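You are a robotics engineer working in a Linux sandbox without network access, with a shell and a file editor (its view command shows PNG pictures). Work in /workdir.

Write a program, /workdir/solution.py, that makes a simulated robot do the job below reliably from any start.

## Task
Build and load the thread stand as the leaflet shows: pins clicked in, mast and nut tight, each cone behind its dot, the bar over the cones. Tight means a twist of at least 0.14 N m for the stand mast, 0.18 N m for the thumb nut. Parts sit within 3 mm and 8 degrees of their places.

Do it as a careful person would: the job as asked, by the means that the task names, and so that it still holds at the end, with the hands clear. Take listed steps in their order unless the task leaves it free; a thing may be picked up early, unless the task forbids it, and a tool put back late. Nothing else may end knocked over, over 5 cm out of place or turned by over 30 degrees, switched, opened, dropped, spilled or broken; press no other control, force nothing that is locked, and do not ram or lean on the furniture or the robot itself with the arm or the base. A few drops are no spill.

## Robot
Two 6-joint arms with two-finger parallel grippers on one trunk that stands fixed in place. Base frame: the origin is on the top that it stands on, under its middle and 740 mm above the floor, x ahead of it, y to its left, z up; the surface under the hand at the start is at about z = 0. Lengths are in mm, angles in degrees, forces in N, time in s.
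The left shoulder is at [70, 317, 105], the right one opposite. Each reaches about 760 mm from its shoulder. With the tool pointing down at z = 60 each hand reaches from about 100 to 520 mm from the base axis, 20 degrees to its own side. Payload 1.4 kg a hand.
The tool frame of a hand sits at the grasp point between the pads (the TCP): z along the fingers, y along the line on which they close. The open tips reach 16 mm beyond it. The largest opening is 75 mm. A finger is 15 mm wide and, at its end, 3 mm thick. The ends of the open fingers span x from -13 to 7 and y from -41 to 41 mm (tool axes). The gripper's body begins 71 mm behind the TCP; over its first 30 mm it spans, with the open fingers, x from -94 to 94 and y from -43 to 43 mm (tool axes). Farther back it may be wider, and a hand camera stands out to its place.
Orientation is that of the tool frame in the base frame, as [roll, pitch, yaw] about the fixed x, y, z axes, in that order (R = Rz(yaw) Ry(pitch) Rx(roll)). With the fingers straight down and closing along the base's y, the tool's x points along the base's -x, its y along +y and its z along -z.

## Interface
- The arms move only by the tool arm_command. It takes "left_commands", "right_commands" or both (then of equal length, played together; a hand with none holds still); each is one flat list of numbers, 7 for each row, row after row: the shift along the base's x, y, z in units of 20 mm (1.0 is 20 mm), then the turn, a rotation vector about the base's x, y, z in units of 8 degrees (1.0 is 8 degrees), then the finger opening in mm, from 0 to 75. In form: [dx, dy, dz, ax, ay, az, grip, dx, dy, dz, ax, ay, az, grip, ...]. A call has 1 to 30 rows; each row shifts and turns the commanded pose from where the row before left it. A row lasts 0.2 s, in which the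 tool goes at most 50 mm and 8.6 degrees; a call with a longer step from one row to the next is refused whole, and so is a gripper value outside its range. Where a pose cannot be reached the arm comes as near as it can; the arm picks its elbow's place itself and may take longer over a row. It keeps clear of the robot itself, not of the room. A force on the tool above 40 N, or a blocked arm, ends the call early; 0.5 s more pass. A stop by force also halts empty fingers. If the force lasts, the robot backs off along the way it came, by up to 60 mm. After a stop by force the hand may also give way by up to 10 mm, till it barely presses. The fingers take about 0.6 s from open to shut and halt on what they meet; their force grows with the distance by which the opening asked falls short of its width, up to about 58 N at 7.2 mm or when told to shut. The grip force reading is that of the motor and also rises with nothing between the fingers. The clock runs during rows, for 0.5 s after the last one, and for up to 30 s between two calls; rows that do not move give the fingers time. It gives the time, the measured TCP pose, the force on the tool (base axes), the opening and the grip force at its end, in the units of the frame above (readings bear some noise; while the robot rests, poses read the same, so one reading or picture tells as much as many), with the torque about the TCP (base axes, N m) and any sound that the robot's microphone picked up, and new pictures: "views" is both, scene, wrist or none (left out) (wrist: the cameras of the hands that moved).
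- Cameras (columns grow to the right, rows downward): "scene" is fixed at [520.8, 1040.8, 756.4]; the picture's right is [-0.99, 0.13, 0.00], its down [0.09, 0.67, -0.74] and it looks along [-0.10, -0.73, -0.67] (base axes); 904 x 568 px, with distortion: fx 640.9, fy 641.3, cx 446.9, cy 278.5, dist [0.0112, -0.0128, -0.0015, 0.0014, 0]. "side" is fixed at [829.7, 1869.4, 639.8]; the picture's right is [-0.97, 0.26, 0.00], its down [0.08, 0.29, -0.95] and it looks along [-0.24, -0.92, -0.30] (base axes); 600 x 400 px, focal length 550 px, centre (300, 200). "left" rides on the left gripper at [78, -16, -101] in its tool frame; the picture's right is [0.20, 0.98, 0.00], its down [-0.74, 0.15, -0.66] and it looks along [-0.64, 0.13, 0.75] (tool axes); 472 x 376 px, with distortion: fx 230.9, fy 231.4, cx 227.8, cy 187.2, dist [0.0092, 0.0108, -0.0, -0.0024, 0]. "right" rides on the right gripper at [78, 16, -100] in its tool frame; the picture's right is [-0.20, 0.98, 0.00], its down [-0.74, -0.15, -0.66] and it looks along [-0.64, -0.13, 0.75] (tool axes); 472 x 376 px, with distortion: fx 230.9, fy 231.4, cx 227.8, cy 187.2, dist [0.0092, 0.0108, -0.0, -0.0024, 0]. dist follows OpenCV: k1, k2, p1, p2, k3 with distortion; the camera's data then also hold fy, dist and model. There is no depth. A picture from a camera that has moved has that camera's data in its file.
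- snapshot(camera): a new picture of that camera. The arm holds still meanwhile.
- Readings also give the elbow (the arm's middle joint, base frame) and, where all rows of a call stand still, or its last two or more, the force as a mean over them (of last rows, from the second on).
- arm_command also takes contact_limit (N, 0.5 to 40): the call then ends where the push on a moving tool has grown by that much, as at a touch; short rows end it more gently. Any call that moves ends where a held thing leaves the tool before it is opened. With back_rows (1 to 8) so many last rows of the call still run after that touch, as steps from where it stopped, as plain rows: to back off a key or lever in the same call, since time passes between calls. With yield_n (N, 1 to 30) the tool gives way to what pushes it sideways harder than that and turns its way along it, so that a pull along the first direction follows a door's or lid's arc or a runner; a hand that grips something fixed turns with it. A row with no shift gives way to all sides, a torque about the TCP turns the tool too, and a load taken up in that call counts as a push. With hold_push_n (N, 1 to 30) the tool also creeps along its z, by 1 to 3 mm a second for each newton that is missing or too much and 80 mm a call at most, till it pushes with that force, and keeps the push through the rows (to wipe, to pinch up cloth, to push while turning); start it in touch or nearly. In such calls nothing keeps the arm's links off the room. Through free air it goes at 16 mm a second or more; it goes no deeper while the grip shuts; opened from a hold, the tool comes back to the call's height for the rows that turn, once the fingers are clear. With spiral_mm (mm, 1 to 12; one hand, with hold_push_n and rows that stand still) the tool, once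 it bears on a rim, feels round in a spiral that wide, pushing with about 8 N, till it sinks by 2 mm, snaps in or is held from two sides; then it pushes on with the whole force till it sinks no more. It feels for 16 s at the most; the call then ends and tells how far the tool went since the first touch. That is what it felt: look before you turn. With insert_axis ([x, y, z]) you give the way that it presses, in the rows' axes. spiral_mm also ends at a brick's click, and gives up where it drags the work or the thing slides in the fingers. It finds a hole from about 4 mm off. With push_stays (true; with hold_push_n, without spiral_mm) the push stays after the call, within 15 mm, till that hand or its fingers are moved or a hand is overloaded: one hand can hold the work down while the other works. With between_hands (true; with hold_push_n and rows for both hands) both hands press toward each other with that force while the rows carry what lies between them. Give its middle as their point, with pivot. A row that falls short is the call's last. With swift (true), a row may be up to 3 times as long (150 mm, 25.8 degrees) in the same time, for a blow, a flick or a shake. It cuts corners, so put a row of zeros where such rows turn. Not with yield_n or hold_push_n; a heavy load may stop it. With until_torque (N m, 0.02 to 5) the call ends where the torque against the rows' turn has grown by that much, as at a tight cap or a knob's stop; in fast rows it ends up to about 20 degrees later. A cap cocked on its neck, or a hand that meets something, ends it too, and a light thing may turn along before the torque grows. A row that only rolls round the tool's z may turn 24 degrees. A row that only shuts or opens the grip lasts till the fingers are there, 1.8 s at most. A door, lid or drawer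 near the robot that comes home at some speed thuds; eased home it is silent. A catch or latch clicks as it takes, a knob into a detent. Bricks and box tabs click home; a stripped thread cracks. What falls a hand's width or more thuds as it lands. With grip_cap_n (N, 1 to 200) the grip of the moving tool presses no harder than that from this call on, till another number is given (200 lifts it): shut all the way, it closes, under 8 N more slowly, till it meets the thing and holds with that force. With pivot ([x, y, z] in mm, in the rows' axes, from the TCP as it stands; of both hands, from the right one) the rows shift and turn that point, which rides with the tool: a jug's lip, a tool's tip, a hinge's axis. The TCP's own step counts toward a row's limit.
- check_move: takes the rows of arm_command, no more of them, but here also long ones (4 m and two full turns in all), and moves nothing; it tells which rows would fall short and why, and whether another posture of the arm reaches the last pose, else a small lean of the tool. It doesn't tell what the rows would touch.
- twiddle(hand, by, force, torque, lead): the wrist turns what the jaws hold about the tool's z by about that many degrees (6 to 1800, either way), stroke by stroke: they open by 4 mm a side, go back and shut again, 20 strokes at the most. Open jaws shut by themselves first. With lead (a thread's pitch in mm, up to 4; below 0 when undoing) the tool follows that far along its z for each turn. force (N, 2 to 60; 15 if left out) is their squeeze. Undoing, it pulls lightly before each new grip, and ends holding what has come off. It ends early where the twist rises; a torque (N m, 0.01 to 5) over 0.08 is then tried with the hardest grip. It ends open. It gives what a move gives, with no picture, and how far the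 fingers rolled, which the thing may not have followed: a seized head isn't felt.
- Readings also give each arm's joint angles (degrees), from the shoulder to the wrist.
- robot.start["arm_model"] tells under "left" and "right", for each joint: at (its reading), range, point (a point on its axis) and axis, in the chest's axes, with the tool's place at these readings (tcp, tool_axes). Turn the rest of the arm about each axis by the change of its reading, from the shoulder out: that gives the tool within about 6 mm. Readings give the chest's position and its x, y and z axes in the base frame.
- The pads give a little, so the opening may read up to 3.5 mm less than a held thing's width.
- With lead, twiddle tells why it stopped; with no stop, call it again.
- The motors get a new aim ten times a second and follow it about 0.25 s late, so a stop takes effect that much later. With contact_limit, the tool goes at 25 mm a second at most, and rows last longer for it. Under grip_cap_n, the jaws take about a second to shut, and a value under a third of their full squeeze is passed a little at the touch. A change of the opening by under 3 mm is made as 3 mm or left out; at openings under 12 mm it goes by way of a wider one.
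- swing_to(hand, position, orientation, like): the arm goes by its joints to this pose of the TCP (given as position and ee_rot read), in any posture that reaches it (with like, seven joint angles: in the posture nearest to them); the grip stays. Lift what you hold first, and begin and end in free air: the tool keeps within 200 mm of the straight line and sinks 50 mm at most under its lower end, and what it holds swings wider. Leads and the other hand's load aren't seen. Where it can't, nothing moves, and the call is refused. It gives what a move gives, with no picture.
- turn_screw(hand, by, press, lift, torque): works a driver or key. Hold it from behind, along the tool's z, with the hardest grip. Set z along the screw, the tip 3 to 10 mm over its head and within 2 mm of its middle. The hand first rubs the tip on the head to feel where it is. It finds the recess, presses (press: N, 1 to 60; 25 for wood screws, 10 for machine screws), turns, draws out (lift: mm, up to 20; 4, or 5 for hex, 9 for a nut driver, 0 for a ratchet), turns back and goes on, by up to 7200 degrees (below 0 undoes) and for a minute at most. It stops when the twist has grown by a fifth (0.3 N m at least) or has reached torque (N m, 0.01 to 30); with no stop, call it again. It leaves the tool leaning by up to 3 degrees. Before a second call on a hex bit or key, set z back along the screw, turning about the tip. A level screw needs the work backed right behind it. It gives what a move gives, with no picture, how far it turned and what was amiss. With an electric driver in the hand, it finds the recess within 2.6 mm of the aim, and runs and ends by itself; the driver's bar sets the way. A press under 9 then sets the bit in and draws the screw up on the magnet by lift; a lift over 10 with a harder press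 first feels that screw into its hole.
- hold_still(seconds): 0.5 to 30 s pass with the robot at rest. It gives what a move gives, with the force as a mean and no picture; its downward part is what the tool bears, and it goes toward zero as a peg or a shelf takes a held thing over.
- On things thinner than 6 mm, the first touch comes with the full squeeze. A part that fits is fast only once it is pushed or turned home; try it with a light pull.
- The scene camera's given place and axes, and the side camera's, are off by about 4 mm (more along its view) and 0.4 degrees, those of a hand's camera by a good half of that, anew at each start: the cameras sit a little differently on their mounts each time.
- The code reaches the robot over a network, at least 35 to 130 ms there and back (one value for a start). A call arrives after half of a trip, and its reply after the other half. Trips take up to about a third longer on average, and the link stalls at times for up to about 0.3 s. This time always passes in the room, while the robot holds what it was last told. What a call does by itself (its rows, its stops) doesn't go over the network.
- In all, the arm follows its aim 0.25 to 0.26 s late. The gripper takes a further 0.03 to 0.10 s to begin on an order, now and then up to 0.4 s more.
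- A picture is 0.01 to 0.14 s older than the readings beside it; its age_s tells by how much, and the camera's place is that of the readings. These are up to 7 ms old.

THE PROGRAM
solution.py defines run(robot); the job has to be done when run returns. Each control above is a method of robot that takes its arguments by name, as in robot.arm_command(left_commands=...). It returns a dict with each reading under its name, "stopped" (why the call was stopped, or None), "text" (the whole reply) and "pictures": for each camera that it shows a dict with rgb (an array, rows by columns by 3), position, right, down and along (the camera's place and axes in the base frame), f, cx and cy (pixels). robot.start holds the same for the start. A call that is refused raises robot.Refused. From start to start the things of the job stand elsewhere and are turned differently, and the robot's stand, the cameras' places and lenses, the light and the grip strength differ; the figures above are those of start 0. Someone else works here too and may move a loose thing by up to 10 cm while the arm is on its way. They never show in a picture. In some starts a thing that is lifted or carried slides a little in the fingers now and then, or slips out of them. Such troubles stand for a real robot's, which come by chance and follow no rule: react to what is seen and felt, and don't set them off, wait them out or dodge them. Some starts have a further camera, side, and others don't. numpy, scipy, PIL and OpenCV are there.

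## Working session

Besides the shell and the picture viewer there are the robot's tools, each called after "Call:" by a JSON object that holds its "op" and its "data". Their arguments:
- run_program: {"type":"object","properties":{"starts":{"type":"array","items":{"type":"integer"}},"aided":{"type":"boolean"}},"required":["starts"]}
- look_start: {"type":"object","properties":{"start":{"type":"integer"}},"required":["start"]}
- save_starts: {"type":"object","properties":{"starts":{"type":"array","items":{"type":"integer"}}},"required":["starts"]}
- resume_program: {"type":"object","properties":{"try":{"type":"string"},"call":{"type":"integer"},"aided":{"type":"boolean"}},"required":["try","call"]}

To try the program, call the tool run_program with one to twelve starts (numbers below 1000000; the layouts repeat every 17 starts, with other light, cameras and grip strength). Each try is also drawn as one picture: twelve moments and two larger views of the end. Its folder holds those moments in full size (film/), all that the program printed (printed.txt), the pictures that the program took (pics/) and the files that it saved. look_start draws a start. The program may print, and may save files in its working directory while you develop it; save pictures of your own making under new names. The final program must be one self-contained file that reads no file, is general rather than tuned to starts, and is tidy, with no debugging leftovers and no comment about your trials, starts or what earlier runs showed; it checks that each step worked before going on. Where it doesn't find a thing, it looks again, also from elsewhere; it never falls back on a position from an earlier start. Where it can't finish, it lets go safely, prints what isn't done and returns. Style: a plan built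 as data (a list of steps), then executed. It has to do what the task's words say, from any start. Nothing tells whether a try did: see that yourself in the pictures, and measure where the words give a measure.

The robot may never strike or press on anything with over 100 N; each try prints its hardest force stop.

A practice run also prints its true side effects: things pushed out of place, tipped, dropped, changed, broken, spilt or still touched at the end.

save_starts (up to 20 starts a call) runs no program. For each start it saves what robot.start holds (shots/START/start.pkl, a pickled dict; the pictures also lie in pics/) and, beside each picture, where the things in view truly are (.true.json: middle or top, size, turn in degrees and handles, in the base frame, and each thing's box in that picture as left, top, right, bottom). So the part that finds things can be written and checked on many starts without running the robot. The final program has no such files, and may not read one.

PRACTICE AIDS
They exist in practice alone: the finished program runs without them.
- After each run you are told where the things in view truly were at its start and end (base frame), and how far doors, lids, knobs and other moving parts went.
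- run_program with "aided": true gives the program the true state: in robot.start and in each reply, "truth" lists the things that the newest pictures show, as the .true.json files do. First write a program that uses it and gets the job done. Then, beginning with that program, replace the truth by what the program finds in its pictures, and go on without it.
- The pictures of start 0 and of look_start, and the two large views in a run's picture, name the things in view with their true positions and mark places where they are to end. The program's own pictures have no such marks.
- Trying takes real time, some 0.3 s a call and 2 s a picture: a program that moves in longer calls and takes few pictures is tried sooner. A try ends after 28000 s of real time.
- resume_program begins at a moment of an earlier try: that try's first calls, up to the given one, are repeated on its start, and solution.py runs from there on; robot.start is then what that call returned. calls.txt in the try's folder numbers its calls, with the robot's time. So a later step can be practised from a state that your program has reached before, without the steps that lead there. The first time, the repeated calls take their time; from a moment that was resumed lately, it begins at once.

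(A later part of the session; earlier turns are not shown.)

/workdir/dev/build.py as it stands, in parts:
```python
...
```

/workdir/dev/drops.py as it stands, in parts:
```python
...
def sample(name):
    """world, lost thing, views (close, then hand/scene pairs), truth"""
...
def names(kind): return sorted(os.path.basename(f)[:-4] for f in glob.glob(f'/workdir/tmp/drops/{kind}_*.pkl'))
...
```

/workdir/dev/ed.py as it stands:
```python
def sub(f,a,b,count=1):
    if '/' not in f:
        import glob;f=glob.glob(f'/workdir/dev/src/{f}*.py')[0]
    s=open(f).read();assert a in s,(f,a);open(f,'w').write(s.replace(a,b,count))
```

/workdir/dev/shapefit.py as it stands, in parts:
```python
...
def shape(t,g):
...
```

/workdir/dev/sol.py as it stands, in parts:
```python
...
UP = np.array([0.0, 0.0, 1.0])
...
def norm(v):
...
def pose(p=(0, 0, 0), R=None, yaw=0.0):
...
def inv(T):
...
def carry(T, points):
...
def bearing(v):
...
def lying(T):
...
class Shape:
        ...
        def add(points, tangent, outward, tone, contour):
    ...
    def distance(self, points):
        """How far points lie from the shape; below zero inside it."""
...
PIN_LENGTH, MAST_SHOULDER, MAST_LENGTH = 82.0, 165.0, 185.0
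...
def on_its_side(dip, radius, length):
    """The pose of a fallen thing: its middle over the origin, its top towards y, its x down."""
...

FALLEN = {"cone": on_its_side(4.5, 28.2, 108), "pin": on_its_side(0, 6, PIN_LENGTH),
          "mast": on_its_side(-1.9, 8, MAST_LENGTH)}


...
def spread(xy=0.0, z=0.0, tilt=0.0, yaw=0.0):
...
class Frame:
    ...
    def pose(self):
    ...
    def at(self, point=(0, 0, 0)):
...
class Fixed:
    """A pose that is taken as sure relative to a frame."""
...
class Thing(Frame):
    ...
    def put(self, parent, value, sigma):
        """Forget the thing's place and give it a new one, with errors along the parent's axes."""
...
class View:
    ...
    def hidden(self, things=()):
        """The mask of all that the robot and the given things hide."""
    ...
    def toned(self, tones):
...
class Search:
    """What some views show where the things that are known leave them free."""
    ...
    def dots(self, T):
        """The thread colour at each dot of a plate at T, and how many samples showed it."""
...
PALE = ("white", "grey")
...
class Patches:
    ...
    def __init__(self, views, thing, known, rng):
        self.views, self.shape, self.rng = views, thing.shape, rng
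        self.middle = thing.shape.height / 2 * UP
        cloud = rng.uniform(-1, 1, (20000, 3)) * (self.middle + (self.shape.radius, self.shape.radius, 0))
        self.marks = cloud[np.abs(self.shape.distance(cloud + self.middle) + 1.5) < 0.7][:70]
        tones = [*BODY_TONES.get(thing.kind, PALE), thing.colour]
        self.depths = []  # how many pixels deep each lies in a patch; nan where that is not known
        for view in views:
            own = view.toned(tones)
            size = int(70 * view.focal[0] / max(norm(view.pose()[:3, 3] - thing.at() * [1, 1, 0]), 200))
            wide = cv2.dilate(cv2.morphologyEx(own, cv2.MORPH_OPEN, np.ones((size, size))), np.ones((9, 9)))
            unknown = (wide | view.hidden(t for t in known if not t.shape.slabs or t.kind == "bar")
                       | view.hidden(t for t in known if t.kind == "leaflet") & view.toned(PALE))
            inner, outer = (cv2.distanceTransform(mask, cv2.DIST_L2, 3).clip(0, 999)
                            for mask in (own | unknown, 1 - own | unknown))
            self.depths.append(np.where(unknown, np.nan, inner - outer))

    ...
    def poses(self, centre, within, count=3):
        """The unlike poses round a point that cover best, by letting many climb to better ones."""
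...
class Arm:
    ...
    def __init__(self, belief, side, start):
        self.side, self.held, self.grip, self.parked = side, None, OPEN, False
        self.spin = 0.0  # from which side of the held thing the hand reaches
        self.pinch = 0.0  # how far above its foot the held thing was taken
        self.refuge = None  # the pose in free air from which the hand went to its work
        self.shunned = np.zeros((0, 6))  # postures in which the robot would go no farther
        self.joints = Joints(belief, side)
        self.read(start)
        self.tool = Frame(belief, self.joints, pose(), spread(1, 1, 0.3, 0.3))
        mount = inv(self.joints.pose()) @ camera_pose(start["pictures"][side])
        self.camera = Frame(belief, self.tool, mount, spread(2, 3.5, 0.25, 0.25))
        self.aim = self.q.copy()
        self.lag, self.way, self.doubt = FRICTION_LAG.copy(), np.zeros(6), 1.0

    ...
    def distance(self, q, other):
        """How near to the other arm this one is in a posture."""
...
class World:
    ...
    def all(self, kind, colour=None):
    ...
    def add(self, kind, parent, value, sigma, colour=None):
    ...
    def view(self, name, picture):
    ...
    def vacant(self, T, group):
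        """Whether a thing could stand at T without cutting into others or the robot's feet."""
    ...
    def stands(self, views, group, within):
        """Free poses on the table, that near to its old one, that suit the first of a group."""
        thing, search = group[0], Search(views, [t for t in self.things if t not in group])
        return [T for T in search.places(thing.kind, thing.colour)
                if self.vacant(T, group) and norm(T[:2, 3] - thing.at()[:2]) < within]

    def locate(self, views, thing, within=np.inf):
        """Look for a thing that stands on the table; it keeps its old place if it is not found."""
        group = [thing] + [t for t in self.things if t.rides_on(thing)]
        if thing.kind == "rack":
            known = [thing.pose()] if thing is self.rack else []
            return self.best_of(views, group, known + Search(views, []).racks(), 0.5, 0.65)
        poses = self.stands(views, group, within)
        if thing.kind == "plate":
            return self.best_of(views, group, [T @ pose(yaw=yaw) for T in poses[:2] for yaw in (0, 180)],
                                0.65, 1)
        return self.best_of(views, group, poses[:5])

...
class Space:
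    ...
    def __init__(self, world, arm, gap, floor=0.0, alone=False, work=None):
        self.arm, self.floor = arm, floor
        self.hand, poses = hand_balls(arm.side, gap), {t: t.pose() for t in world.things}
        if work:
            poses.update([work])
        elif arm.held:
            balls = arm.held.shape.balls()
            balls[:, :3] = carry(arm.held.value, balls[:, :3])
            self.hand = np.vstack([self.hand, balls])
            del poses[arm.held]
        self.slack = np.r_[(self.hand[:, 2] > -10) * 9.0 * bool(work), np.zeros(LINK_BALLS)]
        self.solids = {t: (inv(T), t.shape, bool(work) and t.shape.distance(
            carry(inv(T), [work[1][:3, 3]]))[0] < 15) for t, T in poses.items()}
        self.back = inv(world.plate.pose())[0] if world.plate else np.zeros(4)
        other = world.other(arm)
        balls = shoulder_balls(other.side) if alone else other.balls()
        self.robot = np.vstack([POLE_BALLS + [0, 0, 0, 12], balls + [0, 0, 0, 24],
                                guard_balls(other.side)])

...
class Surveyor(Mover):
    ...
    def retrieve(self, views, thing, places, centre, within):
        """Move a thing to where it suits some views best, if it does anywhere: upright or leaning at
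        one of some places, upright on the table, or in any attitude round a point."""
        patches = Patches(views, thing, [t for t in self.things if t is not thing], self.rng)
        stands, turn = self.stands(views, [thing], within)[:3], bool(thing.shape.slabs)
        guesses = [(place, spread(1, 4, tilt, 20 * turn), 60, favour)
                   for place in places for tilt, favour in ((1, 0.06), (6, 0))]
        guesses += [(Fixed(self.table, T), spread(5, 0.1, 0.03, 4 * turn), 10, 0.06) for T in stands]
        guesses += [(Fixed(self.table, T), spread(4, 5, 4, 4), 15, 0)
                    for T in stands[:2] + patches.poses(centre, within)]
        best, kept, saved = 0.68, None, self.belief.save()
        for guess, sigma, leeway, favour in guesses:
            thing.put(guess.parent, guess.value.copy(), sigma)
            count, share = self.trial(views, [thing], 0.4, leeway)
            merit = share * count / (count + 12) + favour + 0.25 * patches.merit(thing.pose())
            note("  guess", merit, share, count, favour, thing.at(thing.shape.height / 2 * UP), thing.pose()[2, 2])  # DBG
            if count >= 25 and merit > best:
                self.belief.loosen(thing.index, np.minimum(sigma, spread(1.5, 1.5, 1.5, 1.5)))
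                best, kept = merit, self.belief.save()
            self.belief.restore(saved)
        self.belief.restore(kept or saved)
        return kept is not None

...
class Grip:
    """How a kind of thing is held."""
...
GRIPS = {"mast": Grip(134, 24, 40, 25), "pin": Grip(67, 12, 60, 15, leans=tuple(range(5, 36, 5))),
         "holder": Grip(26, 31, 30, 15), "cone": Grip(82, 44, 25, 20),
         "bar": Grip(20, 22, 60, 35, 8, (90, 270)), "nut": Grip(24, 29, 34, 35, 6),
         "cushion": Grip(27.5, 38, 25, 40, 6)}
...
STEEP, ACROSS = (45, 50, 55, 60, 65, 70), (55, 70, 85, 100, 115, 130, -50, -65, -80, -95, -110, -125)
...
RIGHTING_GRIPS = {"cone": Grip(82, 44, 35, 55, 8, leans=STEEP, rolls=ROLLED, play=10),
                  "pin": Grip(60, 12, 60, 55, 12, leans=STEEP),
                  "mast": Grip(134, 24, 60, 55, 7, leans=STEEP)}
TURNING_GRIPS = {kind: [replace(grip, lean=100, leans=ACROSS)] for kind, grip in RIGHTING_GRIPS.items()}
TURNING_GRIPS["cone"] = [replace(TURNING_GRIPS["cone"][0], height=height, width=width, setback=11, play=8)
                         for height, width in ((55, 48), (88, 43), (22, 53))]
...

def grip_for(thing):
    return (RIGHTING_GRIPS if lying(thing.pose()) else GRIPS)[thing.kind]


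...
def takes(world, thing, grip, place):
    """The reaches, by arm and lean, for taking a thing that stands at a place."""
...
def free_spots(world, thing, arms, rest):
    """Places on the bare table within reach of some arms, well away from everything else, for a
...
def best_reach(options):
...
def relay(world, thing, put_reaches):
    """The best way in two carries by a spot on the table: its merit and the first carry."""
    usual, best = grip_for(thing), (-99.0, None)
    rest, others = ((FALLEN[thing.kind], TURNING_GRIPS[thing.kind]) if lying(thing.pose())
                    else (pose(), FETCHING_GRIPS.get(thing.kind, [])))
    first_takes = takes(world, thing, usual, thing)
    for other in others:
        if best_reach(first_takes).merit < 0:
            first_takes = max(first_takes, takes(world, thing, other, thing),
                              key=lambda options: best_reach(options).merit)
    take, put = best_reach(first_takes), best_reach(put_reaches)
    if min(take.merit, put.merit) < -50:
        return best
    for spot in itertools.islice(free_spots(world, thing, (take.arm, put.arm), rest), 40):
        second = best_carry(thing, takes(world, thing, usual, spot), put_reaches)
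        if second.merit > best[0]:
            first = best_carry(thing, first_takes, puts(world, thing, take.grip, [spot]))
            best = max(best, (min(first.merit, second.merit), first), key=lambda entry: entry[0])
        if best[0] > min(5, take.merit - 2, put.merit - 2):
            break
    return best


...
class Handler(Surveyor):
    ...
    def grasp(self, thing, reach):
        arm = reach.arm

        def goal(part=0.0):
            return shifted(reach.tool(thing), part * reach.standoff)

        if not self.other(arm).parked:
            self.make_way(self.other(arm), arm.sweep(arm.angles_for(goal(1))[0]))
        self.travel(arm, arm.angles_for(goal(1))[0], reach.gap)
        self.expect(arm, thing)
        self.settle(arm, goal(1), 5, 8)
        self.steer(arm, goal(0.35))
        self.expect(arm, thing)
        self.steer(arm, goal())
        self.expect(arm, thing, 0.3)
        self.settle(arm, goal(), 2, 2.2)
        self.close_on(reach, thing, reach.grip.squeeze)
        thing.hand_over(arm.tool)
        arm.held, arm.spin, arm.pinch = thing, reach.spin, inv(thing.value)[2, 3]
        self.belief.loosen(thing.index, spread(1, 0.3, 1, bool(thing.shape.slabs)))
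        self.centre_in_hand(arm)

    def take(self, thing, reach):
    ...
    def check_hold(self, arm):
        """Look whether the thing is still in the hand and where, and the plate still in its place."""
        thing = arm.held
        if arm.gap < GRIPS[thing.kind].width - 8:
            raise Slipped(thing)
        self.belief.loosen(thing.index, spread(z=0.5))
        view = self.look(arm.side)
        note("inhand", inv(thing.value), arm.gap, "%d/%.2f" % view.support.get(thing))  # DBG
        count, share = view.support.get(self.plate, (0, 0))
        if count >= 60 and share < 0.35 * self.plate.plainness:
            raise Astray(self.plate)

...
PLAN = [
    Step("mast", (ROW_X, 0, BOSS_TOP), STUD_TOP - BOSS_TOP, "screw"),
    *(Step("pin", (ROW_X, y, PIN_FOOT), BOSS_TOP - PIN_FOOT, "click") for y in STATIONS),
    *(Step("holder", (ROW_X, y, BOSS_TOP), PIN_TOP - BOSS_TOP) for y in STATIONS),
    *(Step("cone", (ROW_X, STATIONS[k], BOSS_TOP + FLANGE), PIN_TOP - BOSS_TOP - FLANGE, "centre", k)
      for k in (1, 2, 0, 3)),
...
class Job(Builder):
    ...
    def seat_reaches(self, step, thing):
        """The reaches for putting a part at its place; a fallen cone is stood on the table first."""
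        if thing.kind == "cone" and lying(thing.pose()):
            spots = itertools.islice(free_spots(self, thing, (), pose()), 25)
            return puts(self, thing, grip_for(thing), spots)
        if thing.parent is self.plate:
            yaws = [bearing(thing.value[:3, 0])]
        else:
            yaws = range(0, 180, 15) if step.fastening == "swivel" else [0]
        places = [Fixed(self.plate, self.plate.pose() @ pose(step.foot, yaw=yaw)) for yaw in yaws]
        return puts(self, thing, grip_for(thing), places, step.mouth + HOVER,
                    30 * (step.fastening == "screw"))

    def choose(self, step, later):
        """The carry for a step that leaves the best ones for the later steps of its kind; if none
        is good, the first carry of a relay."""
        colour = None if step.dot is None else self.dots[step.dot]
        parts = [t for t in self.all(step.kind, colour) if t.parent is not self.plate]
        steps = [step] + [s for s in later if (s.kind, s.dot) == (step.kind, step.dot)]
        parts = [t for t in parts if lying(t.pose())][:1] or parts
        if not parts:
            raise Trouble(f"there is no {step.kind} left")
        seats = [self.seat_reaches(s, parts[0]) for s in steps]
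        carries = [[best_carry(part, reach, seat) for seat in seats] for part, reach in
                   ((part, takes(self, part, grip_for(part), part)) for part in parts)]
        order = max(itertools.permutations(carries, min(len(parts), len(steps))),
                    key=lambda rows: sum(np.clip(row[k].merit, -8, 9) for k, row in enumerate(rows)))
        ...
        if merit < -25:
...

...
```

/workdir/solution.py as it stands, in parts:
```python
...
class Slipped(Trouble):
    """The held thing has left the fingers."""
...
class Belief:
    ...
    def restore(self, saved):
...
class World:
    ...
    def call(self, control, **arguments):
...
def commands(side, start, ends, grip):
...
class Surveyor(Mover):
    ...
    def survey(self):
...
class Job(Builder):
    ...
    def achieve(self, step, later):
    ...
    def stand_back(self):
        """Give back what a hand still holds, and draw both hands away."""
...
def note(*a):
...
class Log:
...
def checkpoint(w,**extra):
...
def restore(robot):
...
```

View /workdir/tmp/m.png

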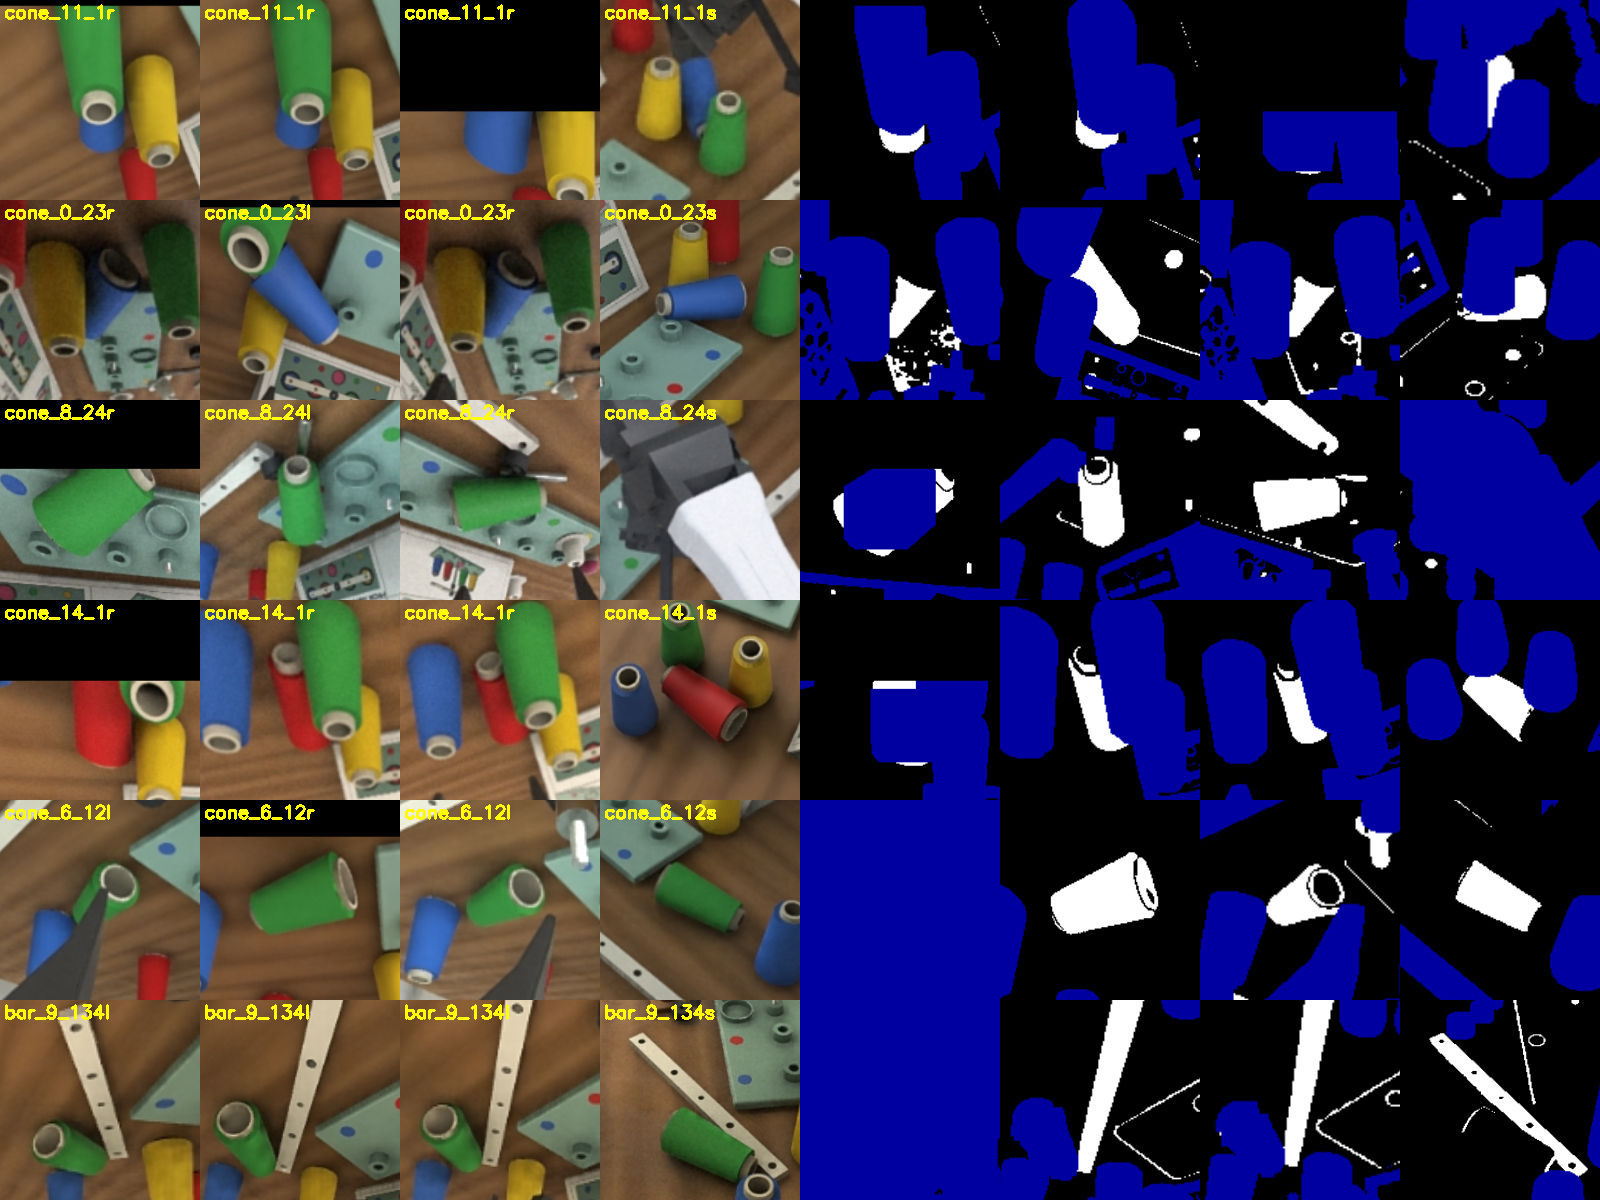

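```bash
cd /workdir && export OMP_NUM_THREADS=1 && python3 - <<'EOF'
import sys;sys.path.insert(0,'dev')
from ed import sub
sub('45','''                       | view.hidden(t for t in known if t.kind == "leaflet") & view.toned(PALE))
''','''                       | view.hidden(t for t in known if t.kind == "leaflet") & view.toned(PALE))
            unknown &= 1 - view.toned([thing.colour])
''')
sub('50','''        """Free poses on the table, that near to its old one, that suit the first of a group."""
        thing, search = group[0], Search(views, [t for t in self.things if t not in group])
        return [T for T in search.places(thing.kind, thing.colour)
                if self.vacant(T, group) and norm(T[:2, 3] - thing.at()[:2]) < within]
''','''        """Poses on the table, that near to its old one, that suit the first of a group."""
        thing, search = group[0], Search(views, [t for t in self.things if t not in group])
        return [T for T in search.places(thing.kind, thing.colour)
                if norm(T[:2, 3] - thing.at()[:2]) < within]
''')
sub('50','''        poses = self.stands(views, group, within)
''','''        poses = [T for T in self.stands(views, group, within) if self.vacant(T, group)]
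''')
sub('65','''        stands, turn = self.stands(views, [thing], within)[:3], bool(thing.shape.slabs)
        guesses = [(place, spread(1, 4, tilt, 20 * turn), 60, favour)
                   for place in places for tilt, favour in ((1, 0.06), (6, 0))]
        guesses += [(Fixed(self.table, T), spread(5, 0.1, 0.03, 4 * turn), 10, 0.06) for T in stands]
        guesses += [(Fixed(self.table, T), spread(4, 5, 4, 4), 15, 0)
                    for T in stands[:2] + patches.poses(centre, within)]
''','''        stands, tumbled = self.stands(views, [thing], within), patches.poses(centre, within)
        flat = [T for T in stands if self.vacant(T, [thing])][:3] + [
            pose(carry(T, patches.middle) * [1, 1, 0], yaw=bearing(T[:3, 2]) - 90) @ FALLEN[thing.kind]
            for T in tumbled if lying(T) and thing.kind in FALLEN]
        turn = bool(thing.shape.slabs)
        guesses = [(place, spread(1, 4, tilt, 20 * turn), 60, favour)
                   for place in places for tilt, favour in ((1, 0.06), (6, 0))]
        guesses += [(Fixed(self.table, T), spread(6, 0.1, 0.03, 6 * (turn or lying(T))), 15, 0.06) for T in flat]
        guesses += [(Fixed(self.table, T), spread(8, 8, 2, 2), 25, 0) for T in stands[:2]]
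        guesses += [(Fixed(self.table, T), spread(4, 5, 4, 4), 15, 0) for T in tumbled]
''')
sub('20','''FALLEN = {"cone": on_its_side(4.5, 28.2, 108), "pin": on_its_side(0, 6, PIN_LENGTH),
          "mast": on_its_side(-1.9, 8, MAST_LENGTH)}''','''FALLEN = {"cone": on_its_side(4.5, 28.2, 108), "pin": on_its_side(0, 6, PIN_LENGTH),
          "mast": on_its_side(-1.9, 8, MAST_LENGTH), "holder": on_its_side(22, 27.4, 40),
          "nut": on_its_side(0, 14.3, 18), "cushion": on_its_side(0, 19, 33)}''')
EOF
python3 dev/build.py; (python3 tmp/t78.py mast,holder_5_223,holder_9_212,nut_13_182,nut_14_124,nut_2_228,cushion_9_186,pin > tmp/o1.txt 2>&1 &  python3 tmp/t78.py cone_0_231,cone_11_128,cone_11_213,cone_13_99,cone_14_150,cone_1_229,cone_1_97,cone_2_100,cone_2_203,cone_6_125,cone_8_240,cone_9_110 > tmp/o2.txt 2>&1; wait); cat tmp/o1.txt tmp/o2.txt
```

```text
mast_0_23        0 9s BAD 0.71 e10 t1            | OK  0.72 e8 t1 (0.43)      | OK  0.83 e8 t0 (0.51)     
mast_11_22      79 11s OK  0.97 e3 t81 (0.72)     | OK  1.02 e2 t79 (0.78)     | OK  1.02 e2 t79 (0.83)    
mast_13_24      90 12s OK  0.82 e5 t90 (0.82)     | OK  0.80 e6 t95 (0.73)     | OK  0.83 e3 t93 (0.66)    
mast_14_22      88 11s OK  0.81 e6 t88 (0.79)     | OK  0.89 e3 t88* (0.80)    | OK  0.88 e6 t88* (0.78)   
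mast_16_23      86 10s BAD 0.80 e38 t106 (0.74)   | OK - 0.65 e4 t89 (0.65)    | OK  0.77 e7 t89 (0.74)    
mast_1_22       90 11s OK  0.91 e5 t93 (0.65)     | OK  0.88 e9 t91 (0.78)     | OK  0.79 e5 t91 (0.75)    
mast_2_23       85 11s OK  0.87 e9 t82 (0.73)     | OK  0.98 e3 t85 (0.63)     | OK  1.01 e3 t85 (0.81)    
mast_3_22       83 10s BAD- 0.52 e206 t89         | OK  0.79 e3 t81 (0.62)     | OK  0.97 e3 t83 (0.76)    
mast_5_23       92 11s BAD 0.86 e25 t88*          | OK  0.88 e3 t92 (0.65)     | OK  0.93 e8 t94 (0.90)    
mast_6_28        0 10s BAD 0.73 e12 t1 (0.73)     | OK  0.85 e3 t0* (0.55)     | OK  0.87 e3 t0* (0.47)    
mast_9_34        0 8s OK  0.89 e3 t2 (0.63)      | OK  0.90 e2 t0 (0.53)      | BAD 0.98 e20 t0           
holder_5_223   112 8s BAD- 0.18 e440 t74         | OK  0.69 e2 t112* (0.69)   | OK  0.82 e2 t112* (0.50)  
holder_9_212    34 10s BAD 0.71 e13 t69           | BAD- 0.63 e6 t7            | OK  1.04 e1 t35 (0.66)    
nut_13_182      90 10s BAD- 0.50 e11 t90*         | OK - 0.64 e3 t90* (0.58)   | BAD- 0.65 e11 t90*        
nut_14_124      90 8s BAD- 0.24 e197 t0*         | BAD- 0.68 e5 t118 (0.61)   | BAD 0.73 e21 t90*         
nut_2_228       90 8s OK  0.74 e1 t90* (0.60)    | OK  0.73 e5 t90* (0.70)    | OK  0.93 e2 t90* (0.77)   
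cushion_9_186   92 11s BAD- 0.65 e10 t61 (0.61)   | OK  0.90 e2 t90* (0.73)    | OK  0.95 e2 t90* (0.84)   
pin_0_48        90 11s OK  0.95 e3 t90* (0.67)    | OK  0.88 e2 t90* (0.80)    | OK  0.84 e2 t90* (0.74)   
pin_0_73        90 10s OK  0.75 e3 t90* (0.73)    | OK  0.86 e5 t90* (0.74)    | OK  0.93 e4 t97 (0.74)    
pin_11_48       90 9s OK  0.71 e4 t90* (0.65)    | OK  0.79 e4 t90* (0.64)    | OK  0.76 e1 t90* (0.65)   
pin_11_74       90 7s BAD- 0.68 e87 t20          | BAD 0.81 e265 t90*         | BAD 0.90 e66 t74          
pin_13_49       90 9s BAD 0.81 e10 t93           | OK  0.93 e3 t93 (0.79)     | OK  0.83 e5 t89 (0.73)    
pin_13_74        0 7s OK - 0.59 e1 t0* (0.30)    | BAD 0.82 e370 t90* (0.59)  | OK  0.77 e2 t0* (0.64)    
pin_14_48       90 11s OK  0.72 e4 t90* (0.68)    | BAD 0.76 e21 t90*          | BAD 0.76 e14 t90*         
pin_14_73       98 11s BAD 0.97 e10 t90* (0.79)   | OK  0.90 e4 t103 (0.90)    | BAD 0.96 e8 t81 (0.84)    
pin_16_47       90 11s OK  0.96 e1 t90* (0.84)    | OK  0.99 e1 t90* (0.76)    | BAD 0.74 e461 t102        
pin_16_71        0 9s BAD- 0.54 e223 t133        | BAD 0.69 e240 t92          | BAD 0.76 e347 t48         
pin_1_47        90 11s OK  0.90 e3 t90* (0.68)    | OK  0.94 e3 t90* (0.74)    | OK  0.91 e2 t90* (0.86)   
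pin_1_71        90 9s OK  0.70 e4 t90* (0.64)    | OK  0.86 e4 t90* (0.64)    | OK  0.96 e3 t90* (0.90)   
pin_2_48        90 8s BAD- 0.52 e142 t111        | BAD- 0.64 e147 t96         | BAD 0.84 e322 t73         
pin_2_74        90 8s BAD- 0.51 e195 t105        | BAD- 0.55 e176 t74         | BAD 0.78 e500 t59         
pin_3_46        73 7s BAD 0.71 e26 t88           | BAD 0.88 e34 t91           | BAD 0.85 e75 t105 (0.81)  
pin_3_71        90 8s OK - 0.66 e3 t90* (0.65)   | BAD- 0.61 e393 t80         | OK  0.81 e2 t90* (0.63)   
pin_5_48        78 9s BAD 0.76 e167 t85          | BAD 0.85 e172 t90*         | OK  0.78 e6 t82 (0.75)    
pin_5_73        90 7s BAD 0.81 e19 t108          | OK  0.89 e2 t92 (0.70)     | BAD 0.75 e304 t90*        
pin_6_74        99 9s OK  0.78 e7 t90* (0.66)    | OK  0.84 e7 t90* (0.76)    | BAD 0.70 e347 t44         
pin_8_62        90 6s BAD- 0.41 e212 t37         | BAD- 0.62 e373 t90*        | BAD 0.98 e363 t90*        
pin_8_87        90 10s BAD- 0.53 e139 t114        | BAD- 0.51 e141 t90*        | BAD- 0.51 e320 t90*       
pin_9_59       102 10s OK  0.80 e1 t99 (0.77)     | BAD- 0.54 e432 t90*        | BAD- 0.62 e434 t90*       
pin_9_84        90 8s OK  0.92 e1 t89 (0.76)     | OK  0.87 e4 t94 (0.67)     | BAD 0.85 e9 t84 (0.81)    
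cone_0_231      81 9s OK  0.89 e4 t81 (0.73)     | OK  0.80 e2 t83 (0.57)     | OK  1.06 e4 t80 (0.81)    
cone_11_128     95 8s BAD- 0.55 e35 t0*          | BAD- 0.63 e15 t85          | OK  1.00 e3 t94* (0.71)   
cone_11_213     95 10s OK - 0.62 e2 t94* (0.61)   | OK  0.91 e1 t95* (0.72)    | OK  1.01 e1 t95* (0.74)   
cone_13_99      95 12s OK  0.92 e1 t94* (0.56)    | OK  1.05 e1 t95* (0.65)    | OK  1.10 e1 t95* (0.77)   
cone_14_150     95 10s OK  0.82 e2 t95* (0.65)    | OK  0.91 e2 t95* (0.51)    | OK  0.97 e2 t95* (0.81)   
cone_1_229      95 10s OK  0.82 e1 t94* (0.64)    | OK  0.93 e2 t95* (0.57)    | OK  1.00 e2 t94* (0.71)   
cone_1_97       86 11s OK  0.88 e6 t89 (0.86)     | OK  0.98 e2 t91 (0.82)     | OK  1.09 e2 t86 (0.79)    
cone_2_100      35 8s OK  0.82 e7 t43 (0.71)     | OK  0.93 e2 t41 (0.61)     | OK  1.03 e3 t41 (0.87)    
cone_2_203      95 12s OK  1.09 e1 t94* (0.80)    | OK  1.09 e1 t94* (0.72)    | OK  1.03 e1 t94* (0.80)   
cone_6_125      95 10s OK  0.90 e1 t95* (0.77)    | OK  0.93 e1 t94* (0.66)    | OK  1.04 e1 t94* (0.71)   
cone_8_240      96 8s BAD- 0.22 e321 t94*        | BAD 0.70 e25 t95*          | OK  0.96 e2 t94 (0.56)    
cone_9_110      95 10s OK  0.96 e1 t94* (0.60)    | OK  1.02 e1 t94* (0.64)    | OK  1.13 e1 t94* (0.85)   
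```

```bash
cd /workdir && export OMP_NUM_THREADS=1 && python3 - <<'EOF'
import sys;sys.path.insert(0,'dev')
from ed import sub
sub('70','''                  "mast": Grip(134, 24, 60, 55, 7, leans=STEEP)}
TURNING_GRIPS = {kind: [replace(grip, lean=100, leans=ACROSS)] for kind, grip in RIGHTING_GRIPS.items()}
''','''                  "mast": Grip(134, 24, 60, 55, 7, leans=STEEP),
                  "holder": Grip(26, 31, 30, 60, 7, leans=STEEP),
                  "nut": Grip(13, 29, 34, 55, 8, leans=STEEP),
                  "cushion": Grip(18, 38, 25, 55, 8, leans=STEEP)}
TURNING_GRIPS = {kind: [replace(grip, lean=100, leans=ACROSS)] for kind, grip in RIGHTING_GRIPS.items()}
TURNING_GRIPS["mast"] += [Grip(height, 16, 60, 100, 11, leans=ACROSS, play=8) for height in (95, 65)]
''')
sub('70','''def grip_for(thing):
    return (RIGHTING_GRIPS if lying(thing.pose()) else GRIPS)[thing.kind]
''','''def fallen(thing):
    return thing.kind in FALLEN and lying(thing.pose())


def grip_for(thing):
    return (RIGHTING_GRIPS if fallen(thing) else GRIPS)[thing.kind]
''')
sub('70','TURNING_GRIPS[thing.kind]) if lying(thing.pose())','TURNING_GRIPS[thing.kind]) if fallen(thing)')
sub('90','if thing.kind == "cone" and lying(thing.pose()):','if thing.kind == "cone" and fallen(thing):')
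sub('90','[t for t in parts if lying(t.pose())][:1]','[t for t in parts if fallen(t)][:1]')
sub('50','''        self.pinch = 0.0  # how far above its foot the held thing was taken
''','''        self.pinch = 0.0  # how far above its foot the held thing was taken
        self.width = 0.0  # of the held thing at that place
''')
sub('80','''        arm.held, arm.spin, arm.pinch = thing, reach.spin, inv(thing.value)[2, 3]
''','''        arm.held, arm.spin, arm.width = thing, reach.spin, reach.grip.width
        arm.pinch = inv(thing.value)[2, 3]
''')
sub('80','if arm.gap < GRIPS[thing.kind].width - 8:','if arm.gap < arm.width - 8:')
sub('60','''        self.solids = {t: (inv(T), t.shape, bool(work) and t.shape.distance(
            carry(inv(T), [work[1][:3, 3]]))[0] < 15) for t, T in poses.items()}
''','''        if work:
            rests = carry(work[1], np.outer(np.linspace(0, lying(work[1]), 8), work[0].shape.height * UP))
        self.solids = {t: (inv(T), t.shape, bool(work) and t.shape.distance(carry(inv(T), rests)).min() < 15)
                       for t, T in poses.items()}
''')
EOF
python3 dev/build.py; cat > tmp/t80.py <<'EOF'
import sys;sys.path.insert(0,'dev')
from drops import *
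for n in [x for k in sys.argv[1].split(',') for x in (names(k) if '_' not in k else [k])]:
    w,t,V,tr=sample(n)
    if tr['tilt'] in (0,180) and tr['centre'][2]<t.shape.height/2+3 and t.kind!='mast': continue
    for a in w.arms.values(): a.width=0
    t0=time.time();c=t.at()
    places=[p for p in (w.source,w.carry.put.place) if p.parent is not w.table]
    f=w.retrieve(V[-6:],t,places,c,320);e=norm(t.at(t.shape.height/2*UP)-tr['centre'])
    if not f or e>12: print(n,'not found');continue
    step=min([s for s in PLAN if s.kind==t.kind and (s.dot is None or w.dots[s.dot]==t.colour)],key=lambda s:abs(s.foot[1]-w.carry.put.place.value[1,3]))
    for o in w.all(t.kind,t.colour):
        if o is not t: o.kind='x'+o.kind
    try:
        c=w.choose(step,[]);print(n,tr['tilt'],'%.0fs'%(time.time()-t0),'take %.0f put %.0f lean %d h%d'%(c.take.merit,c.put.merit,c.take.lean,c.take.grip.height),c.take.arm.side,'direct' if c.put.place.parent is w.plate else 'table',flush=True)
    except Trouble as x: print(n,tr['tilt'],x,'best take %.0f'%best_reach(takes(w,t,grip_for(t),t)).merit,np.round(tr['centre']),flush=True)
EOF
(python3 tmp/t80.py mast,holder,nut,cushion,bar > tmp/o1.txt 2>&1 &  python3 tmp/t80.py cone,pin > tmp/o2.txt 2>&1; wait); cat tmp/o1.txt tmp/o2.txt
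```

```text
mast_0_23 0 7s take 7 put 3 lean 25 h134 left direct
mast_11_22 79 6s take 4 put 4 lean 115 h134 left table
mast_13_24 90 7s take 5 put 5 lean 130 h134 left table
mast_14_22 not found
mast_16_23 86 6s take 7 put 7 lean 100 h95 right table
mast_1_22 not found
mast_2_23 85 6s take 3 put 6 lean 115 h95 left table
mast_3_22 83 5s take 4 put 4 lean 70 h134 right direct
mast_5_23 92 7s take -6 put 4 lean 100 h134 right table
mast_6_28 0 5s take 7 put 3 lean 25 h134 right direct
mast_9_34 not found
holder_0_174 not found
holder_14_202 19 5s take 7 put 5 lean 30 h26 right direct
holder_16_235 0 5s take 7 put 5 lean 30 h26 right direct
holder_2_254 39 5s take 5 put 5 lean 15 h26 right direct
holder_3_96 0 5s take 7 put 5 lean 20 h26 left direct
holder_5_223 112 no arm can bring the holder to its place best take -99 [398. 121.  19.]
holder_8_137 0 5s take 7 put 5 lean 15 h26 left direct
holder_9_212 34 5s take 6 put 5 lean 45 h26 right direct
nut_13_182 90 5s take 2 put 6 lean 70 h13 right direct
nut_14_124 90 no arm can bring the nut to its place best take -99 [ 412. -232.   30.]
nut_1_177 not found
nut_2_228 90 no arm can bring the nut to its place best take -99 [ 340. -125.   14.]
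nut_8_214 not found
cushion_14_228 30 6s take 11 put 7 lean 40 h27 left direct
cushion_3_199 0 5s take 11 put 7 lean 40 h27 right direct
cushion_5_249 not found
cushion_9_186 92 no arm can bring the cushion to its place best take -99 [319.  45.  19.]
bar_6_212 0 4s take 6 put 8 lean 35 h20 left direct
cone_0_231 81 9s take 4 put 7 lean 85 h88 right table
cone_11_128 95 no arm can bring the cone to its place best take -99 [ 435. -486.   24.]
cone_11_213 95 9s take 4 put 6 lean 60 h82 right table
cone_13_99 95 10s take 5 put 7 lean -80 h55 right table
cone_14_150 95 9s take -10 put 7 lean -80 h55 right table
cone_1_229 95 11s take 6 put 7 lean 130 h55 right table
cone_1_97 86 12s take 5 put 4 lean 115 h55 right table
cone_2_100 35 5s take -10 put 3 lean 55 h82 right table
cone_2_203 95 8s take 4 put 6 lean 100 h55 right table
cone_6_125 95 10s take 6 put 6 lean 100 h55 right table
cone_8_240 96 8s take 3 put 6 lean 55 h82 right table
cone_9_110 95 10s take 7 put 7 lean 100 h55 right table
pin_0_48 90 5s take 4 put 5 lean 100 h60 left table
pin_0_73 90 no arm can bring the pin to its place best take -99 [480. 378.   6.]
pin_11_48 90 no arm can bring the pin to its place best take -99 [471.  34.   6.]
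pin_11_74 not found
pin_13_49 90 no arm can bring the pin to its place best take -99 [413.  13.  22.]
pin_13_74 not found
pin_14_48 not found
pin_14_73 98 6s take 4 put 5 lean 130 h60 left table
pin_16_47 90 5s take 0 put 3 lean 115 h60 right table
pin_16_71 not found
pin_1_47 90 5s take 4 put 4 lean 100 h60 left table
pin_1_71 90 5s take 3 put 3 lean 100 h60 left table
pin_2_48 not found
pin_2_74 not found
pin_3_46 73 4s take 5 put 6 lean 65 h60 left direct
pin_3_71 90 5s take 4 put 5 lean 100 h60 right table
pin_5_48 78 6s take 5 put 4 lean -80 h60 left table
pin_5_73 not found
pin_6_74 not found
pin_8_62 not found
pin_8_87 not found
pin_9_59 not found
pin_9_84 90 6s take 1 put 3 lean 100 h60 right table
```

```bash
cd /workdir && export OMP_NUM_THREADS=1 && cat > tmp/t81.py <<'EOF'
import sys;sys.path.insert(0,'dev')
from drops import *
w,t0,V,tr=sample('cushion_9_186')
for kind in ['holder','nut','cushion','pin','mast']:
    t=t0 if kind=='cushion' else w.add(kind,w.table,pose((0,0,-500)),spread())
    spots=list(itertools.islice(free_spots(w,t,(),FALLEN[kind]),16))
    for sb in (7,9,11,13):
        r=[]
        for g in (RIGHTING_GRIPS[kind],TURNING_GRIPS[kind][0]):
            r.append(np.array([best_reach(takes(w,t,replace(g,setback=sb),s)).merit for s in spots]))
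        print(kind,sb,'right %d turn %d any %d'%((r[0]>-10).sum(),(r[1]>-10).sum(),(np.maximum(*r)>-10).sum()),'median %.0f'%np.median(np.maximum(*r)))
    t.value=pose((0,0,-500))
EOF
python3 tmp/t81.py
```

```text
holder 7 right 2 turn 15 any 15 median 5
holder 9 right 2 turn 16 any 16 median 6
holder 11 right 2 turn 16 any 16 median 6
holder 13 right 3 turn 16 any 16 median 6
nut 7 right 9 turn 15 any 15 median 6
nut 9 right 9 turn 15 any 15 median 7
nut 11 right 9 turn 15 any 15 median 8
nut 13 right 9 turn 15 any 15 median 9
cushion 7 right 8 turn 16 any 16 median 8
cushion 9 right 8 turn 16 any 16 median 9
cushion 11 right 8 turn 16 any 16 median 10
cushion 13 right 8 turn 16 any 16 median 10
pin 7 right 0 turn 14 any 14 median -7
pin 9 right 10 turn 15 any 15 median -1
pin 11 right 10 turn 15 any 15 median 2
pin 13 right 10 turn 15 any 15 median 4
mast 7 right 12 turn 16 any 16 median 5
mast 9 right 12 turn 16 any 16 median 6
mast 11 right 12 turn 16 any 16 median 7
mast 13 right 12 turn 16 any 16 median 8
```

```bash
cd /workdir && export OMP_NUM_THREADS=1 && cat > tmp/e21.py <<'EOF'
import traceback
class DJob(Job):
    dropping=None;armed=False
    def take(s,thing,reach):
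        super().take(thing,reach)
        if s.armed: s.armed=False;s.dropping=s.dice.uniform(0.15,0.9)
    def proceed(s,arm,ends):
        if s.dropping and arm.held and len(ends)>4:
            k=int(np.clip(s.dropping*len(ends),2,min(len(ends)-2,27)));s.dropping=None;part=ends[:k+2]
            c=commands(arm.side,arm.aim,part,0);key=f'{arm.side}_commands';rows=np.reshape(c[key],(-1,7));rows[k-1:,6]=arm.width+8
            s.busy=arm;s.call('arm_command',**{key:rows.ravel().tolist()});arm.aim=part[-1];arm.grip=0
            note('DROPPED',arm.held.name,k,len(ends),arm.held.at())
            raise Slipped(arm.held)
        super().proceed(arm,ends)
def run(robot):
    if 'STATE' in globals(): w,x=restore(robot)
    else:
        r=Log(robot);w=r.w=DJob(r);w.dice=np.random.default_rng(int(abs(robot.start['left_position'][0])*100+abs(robot.start['right_position'][1])*10))
    try:
        if 'STATE' not in globals(): w.survey()
        for k,step in enumerate(PLAN[:UPTO]):
            if step in w.done: continue
            w.armed=k in DROPS;checkpoint(w)
            try: w.achieve(step,PLAN[k+1:]);note('RESULT done',step)
            except Trouble as t:
                note('RESULT failed',step,t);print('failed',step,t);w.dropping=None;w.stand_back();w.lost=None
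        w.stand_back()
    except Exception as e:
        note('FAIL',traceback.format_exc());print('FAIL',repr(e))
UPTO,DROPS=2,(0,1)
EOF
python3 dev/build.py tmp/e21.py && python3 dev/lint.py solution.py; cat dev/tr.sh dev/nt.sh
```

```text
undefined STATE_N 2662
undefined STATE 2662
#!/bin/bash
# tr.sh RUN [n]: troubles per start
for d in $(ls -d /workdir/runs/$1_start* | sort -V); do echo "== $(basename $d) probes: $(grep ' probe ' $d/notes.txt | awk '{print substr($4,1,3)}' | uniq -c | awk '{printf "%s%s ",$2,$1}') $(grep AUDIT $d/notes.txt | cut -d' ' -f3-)"; grep -e TROUBLE -e FOUND -e SLID -e REPLY -e ANEW -e FAIL -e GIVING $d/notes.txt | grep -v "\['heard: snap'\]" | sed -e 's/approached as far as the arm can: //' -e 's/  REPLY arm_command//' | cut -c1-150 | head -${2:-8}; done
#!/bin/bash
# nt.sh RUN START a b [width] [grep -v pattern]
awk -v a=$3 -v b=$4 '{n=substr($1,2)+0} n>=a&&n<=b' /workdir/runs/$1_start$2/notes.txt | grep -v -e "${6:-XXXX}" -e 'stops so far: 1.\]$' | cut -c1-${5:-150}
```

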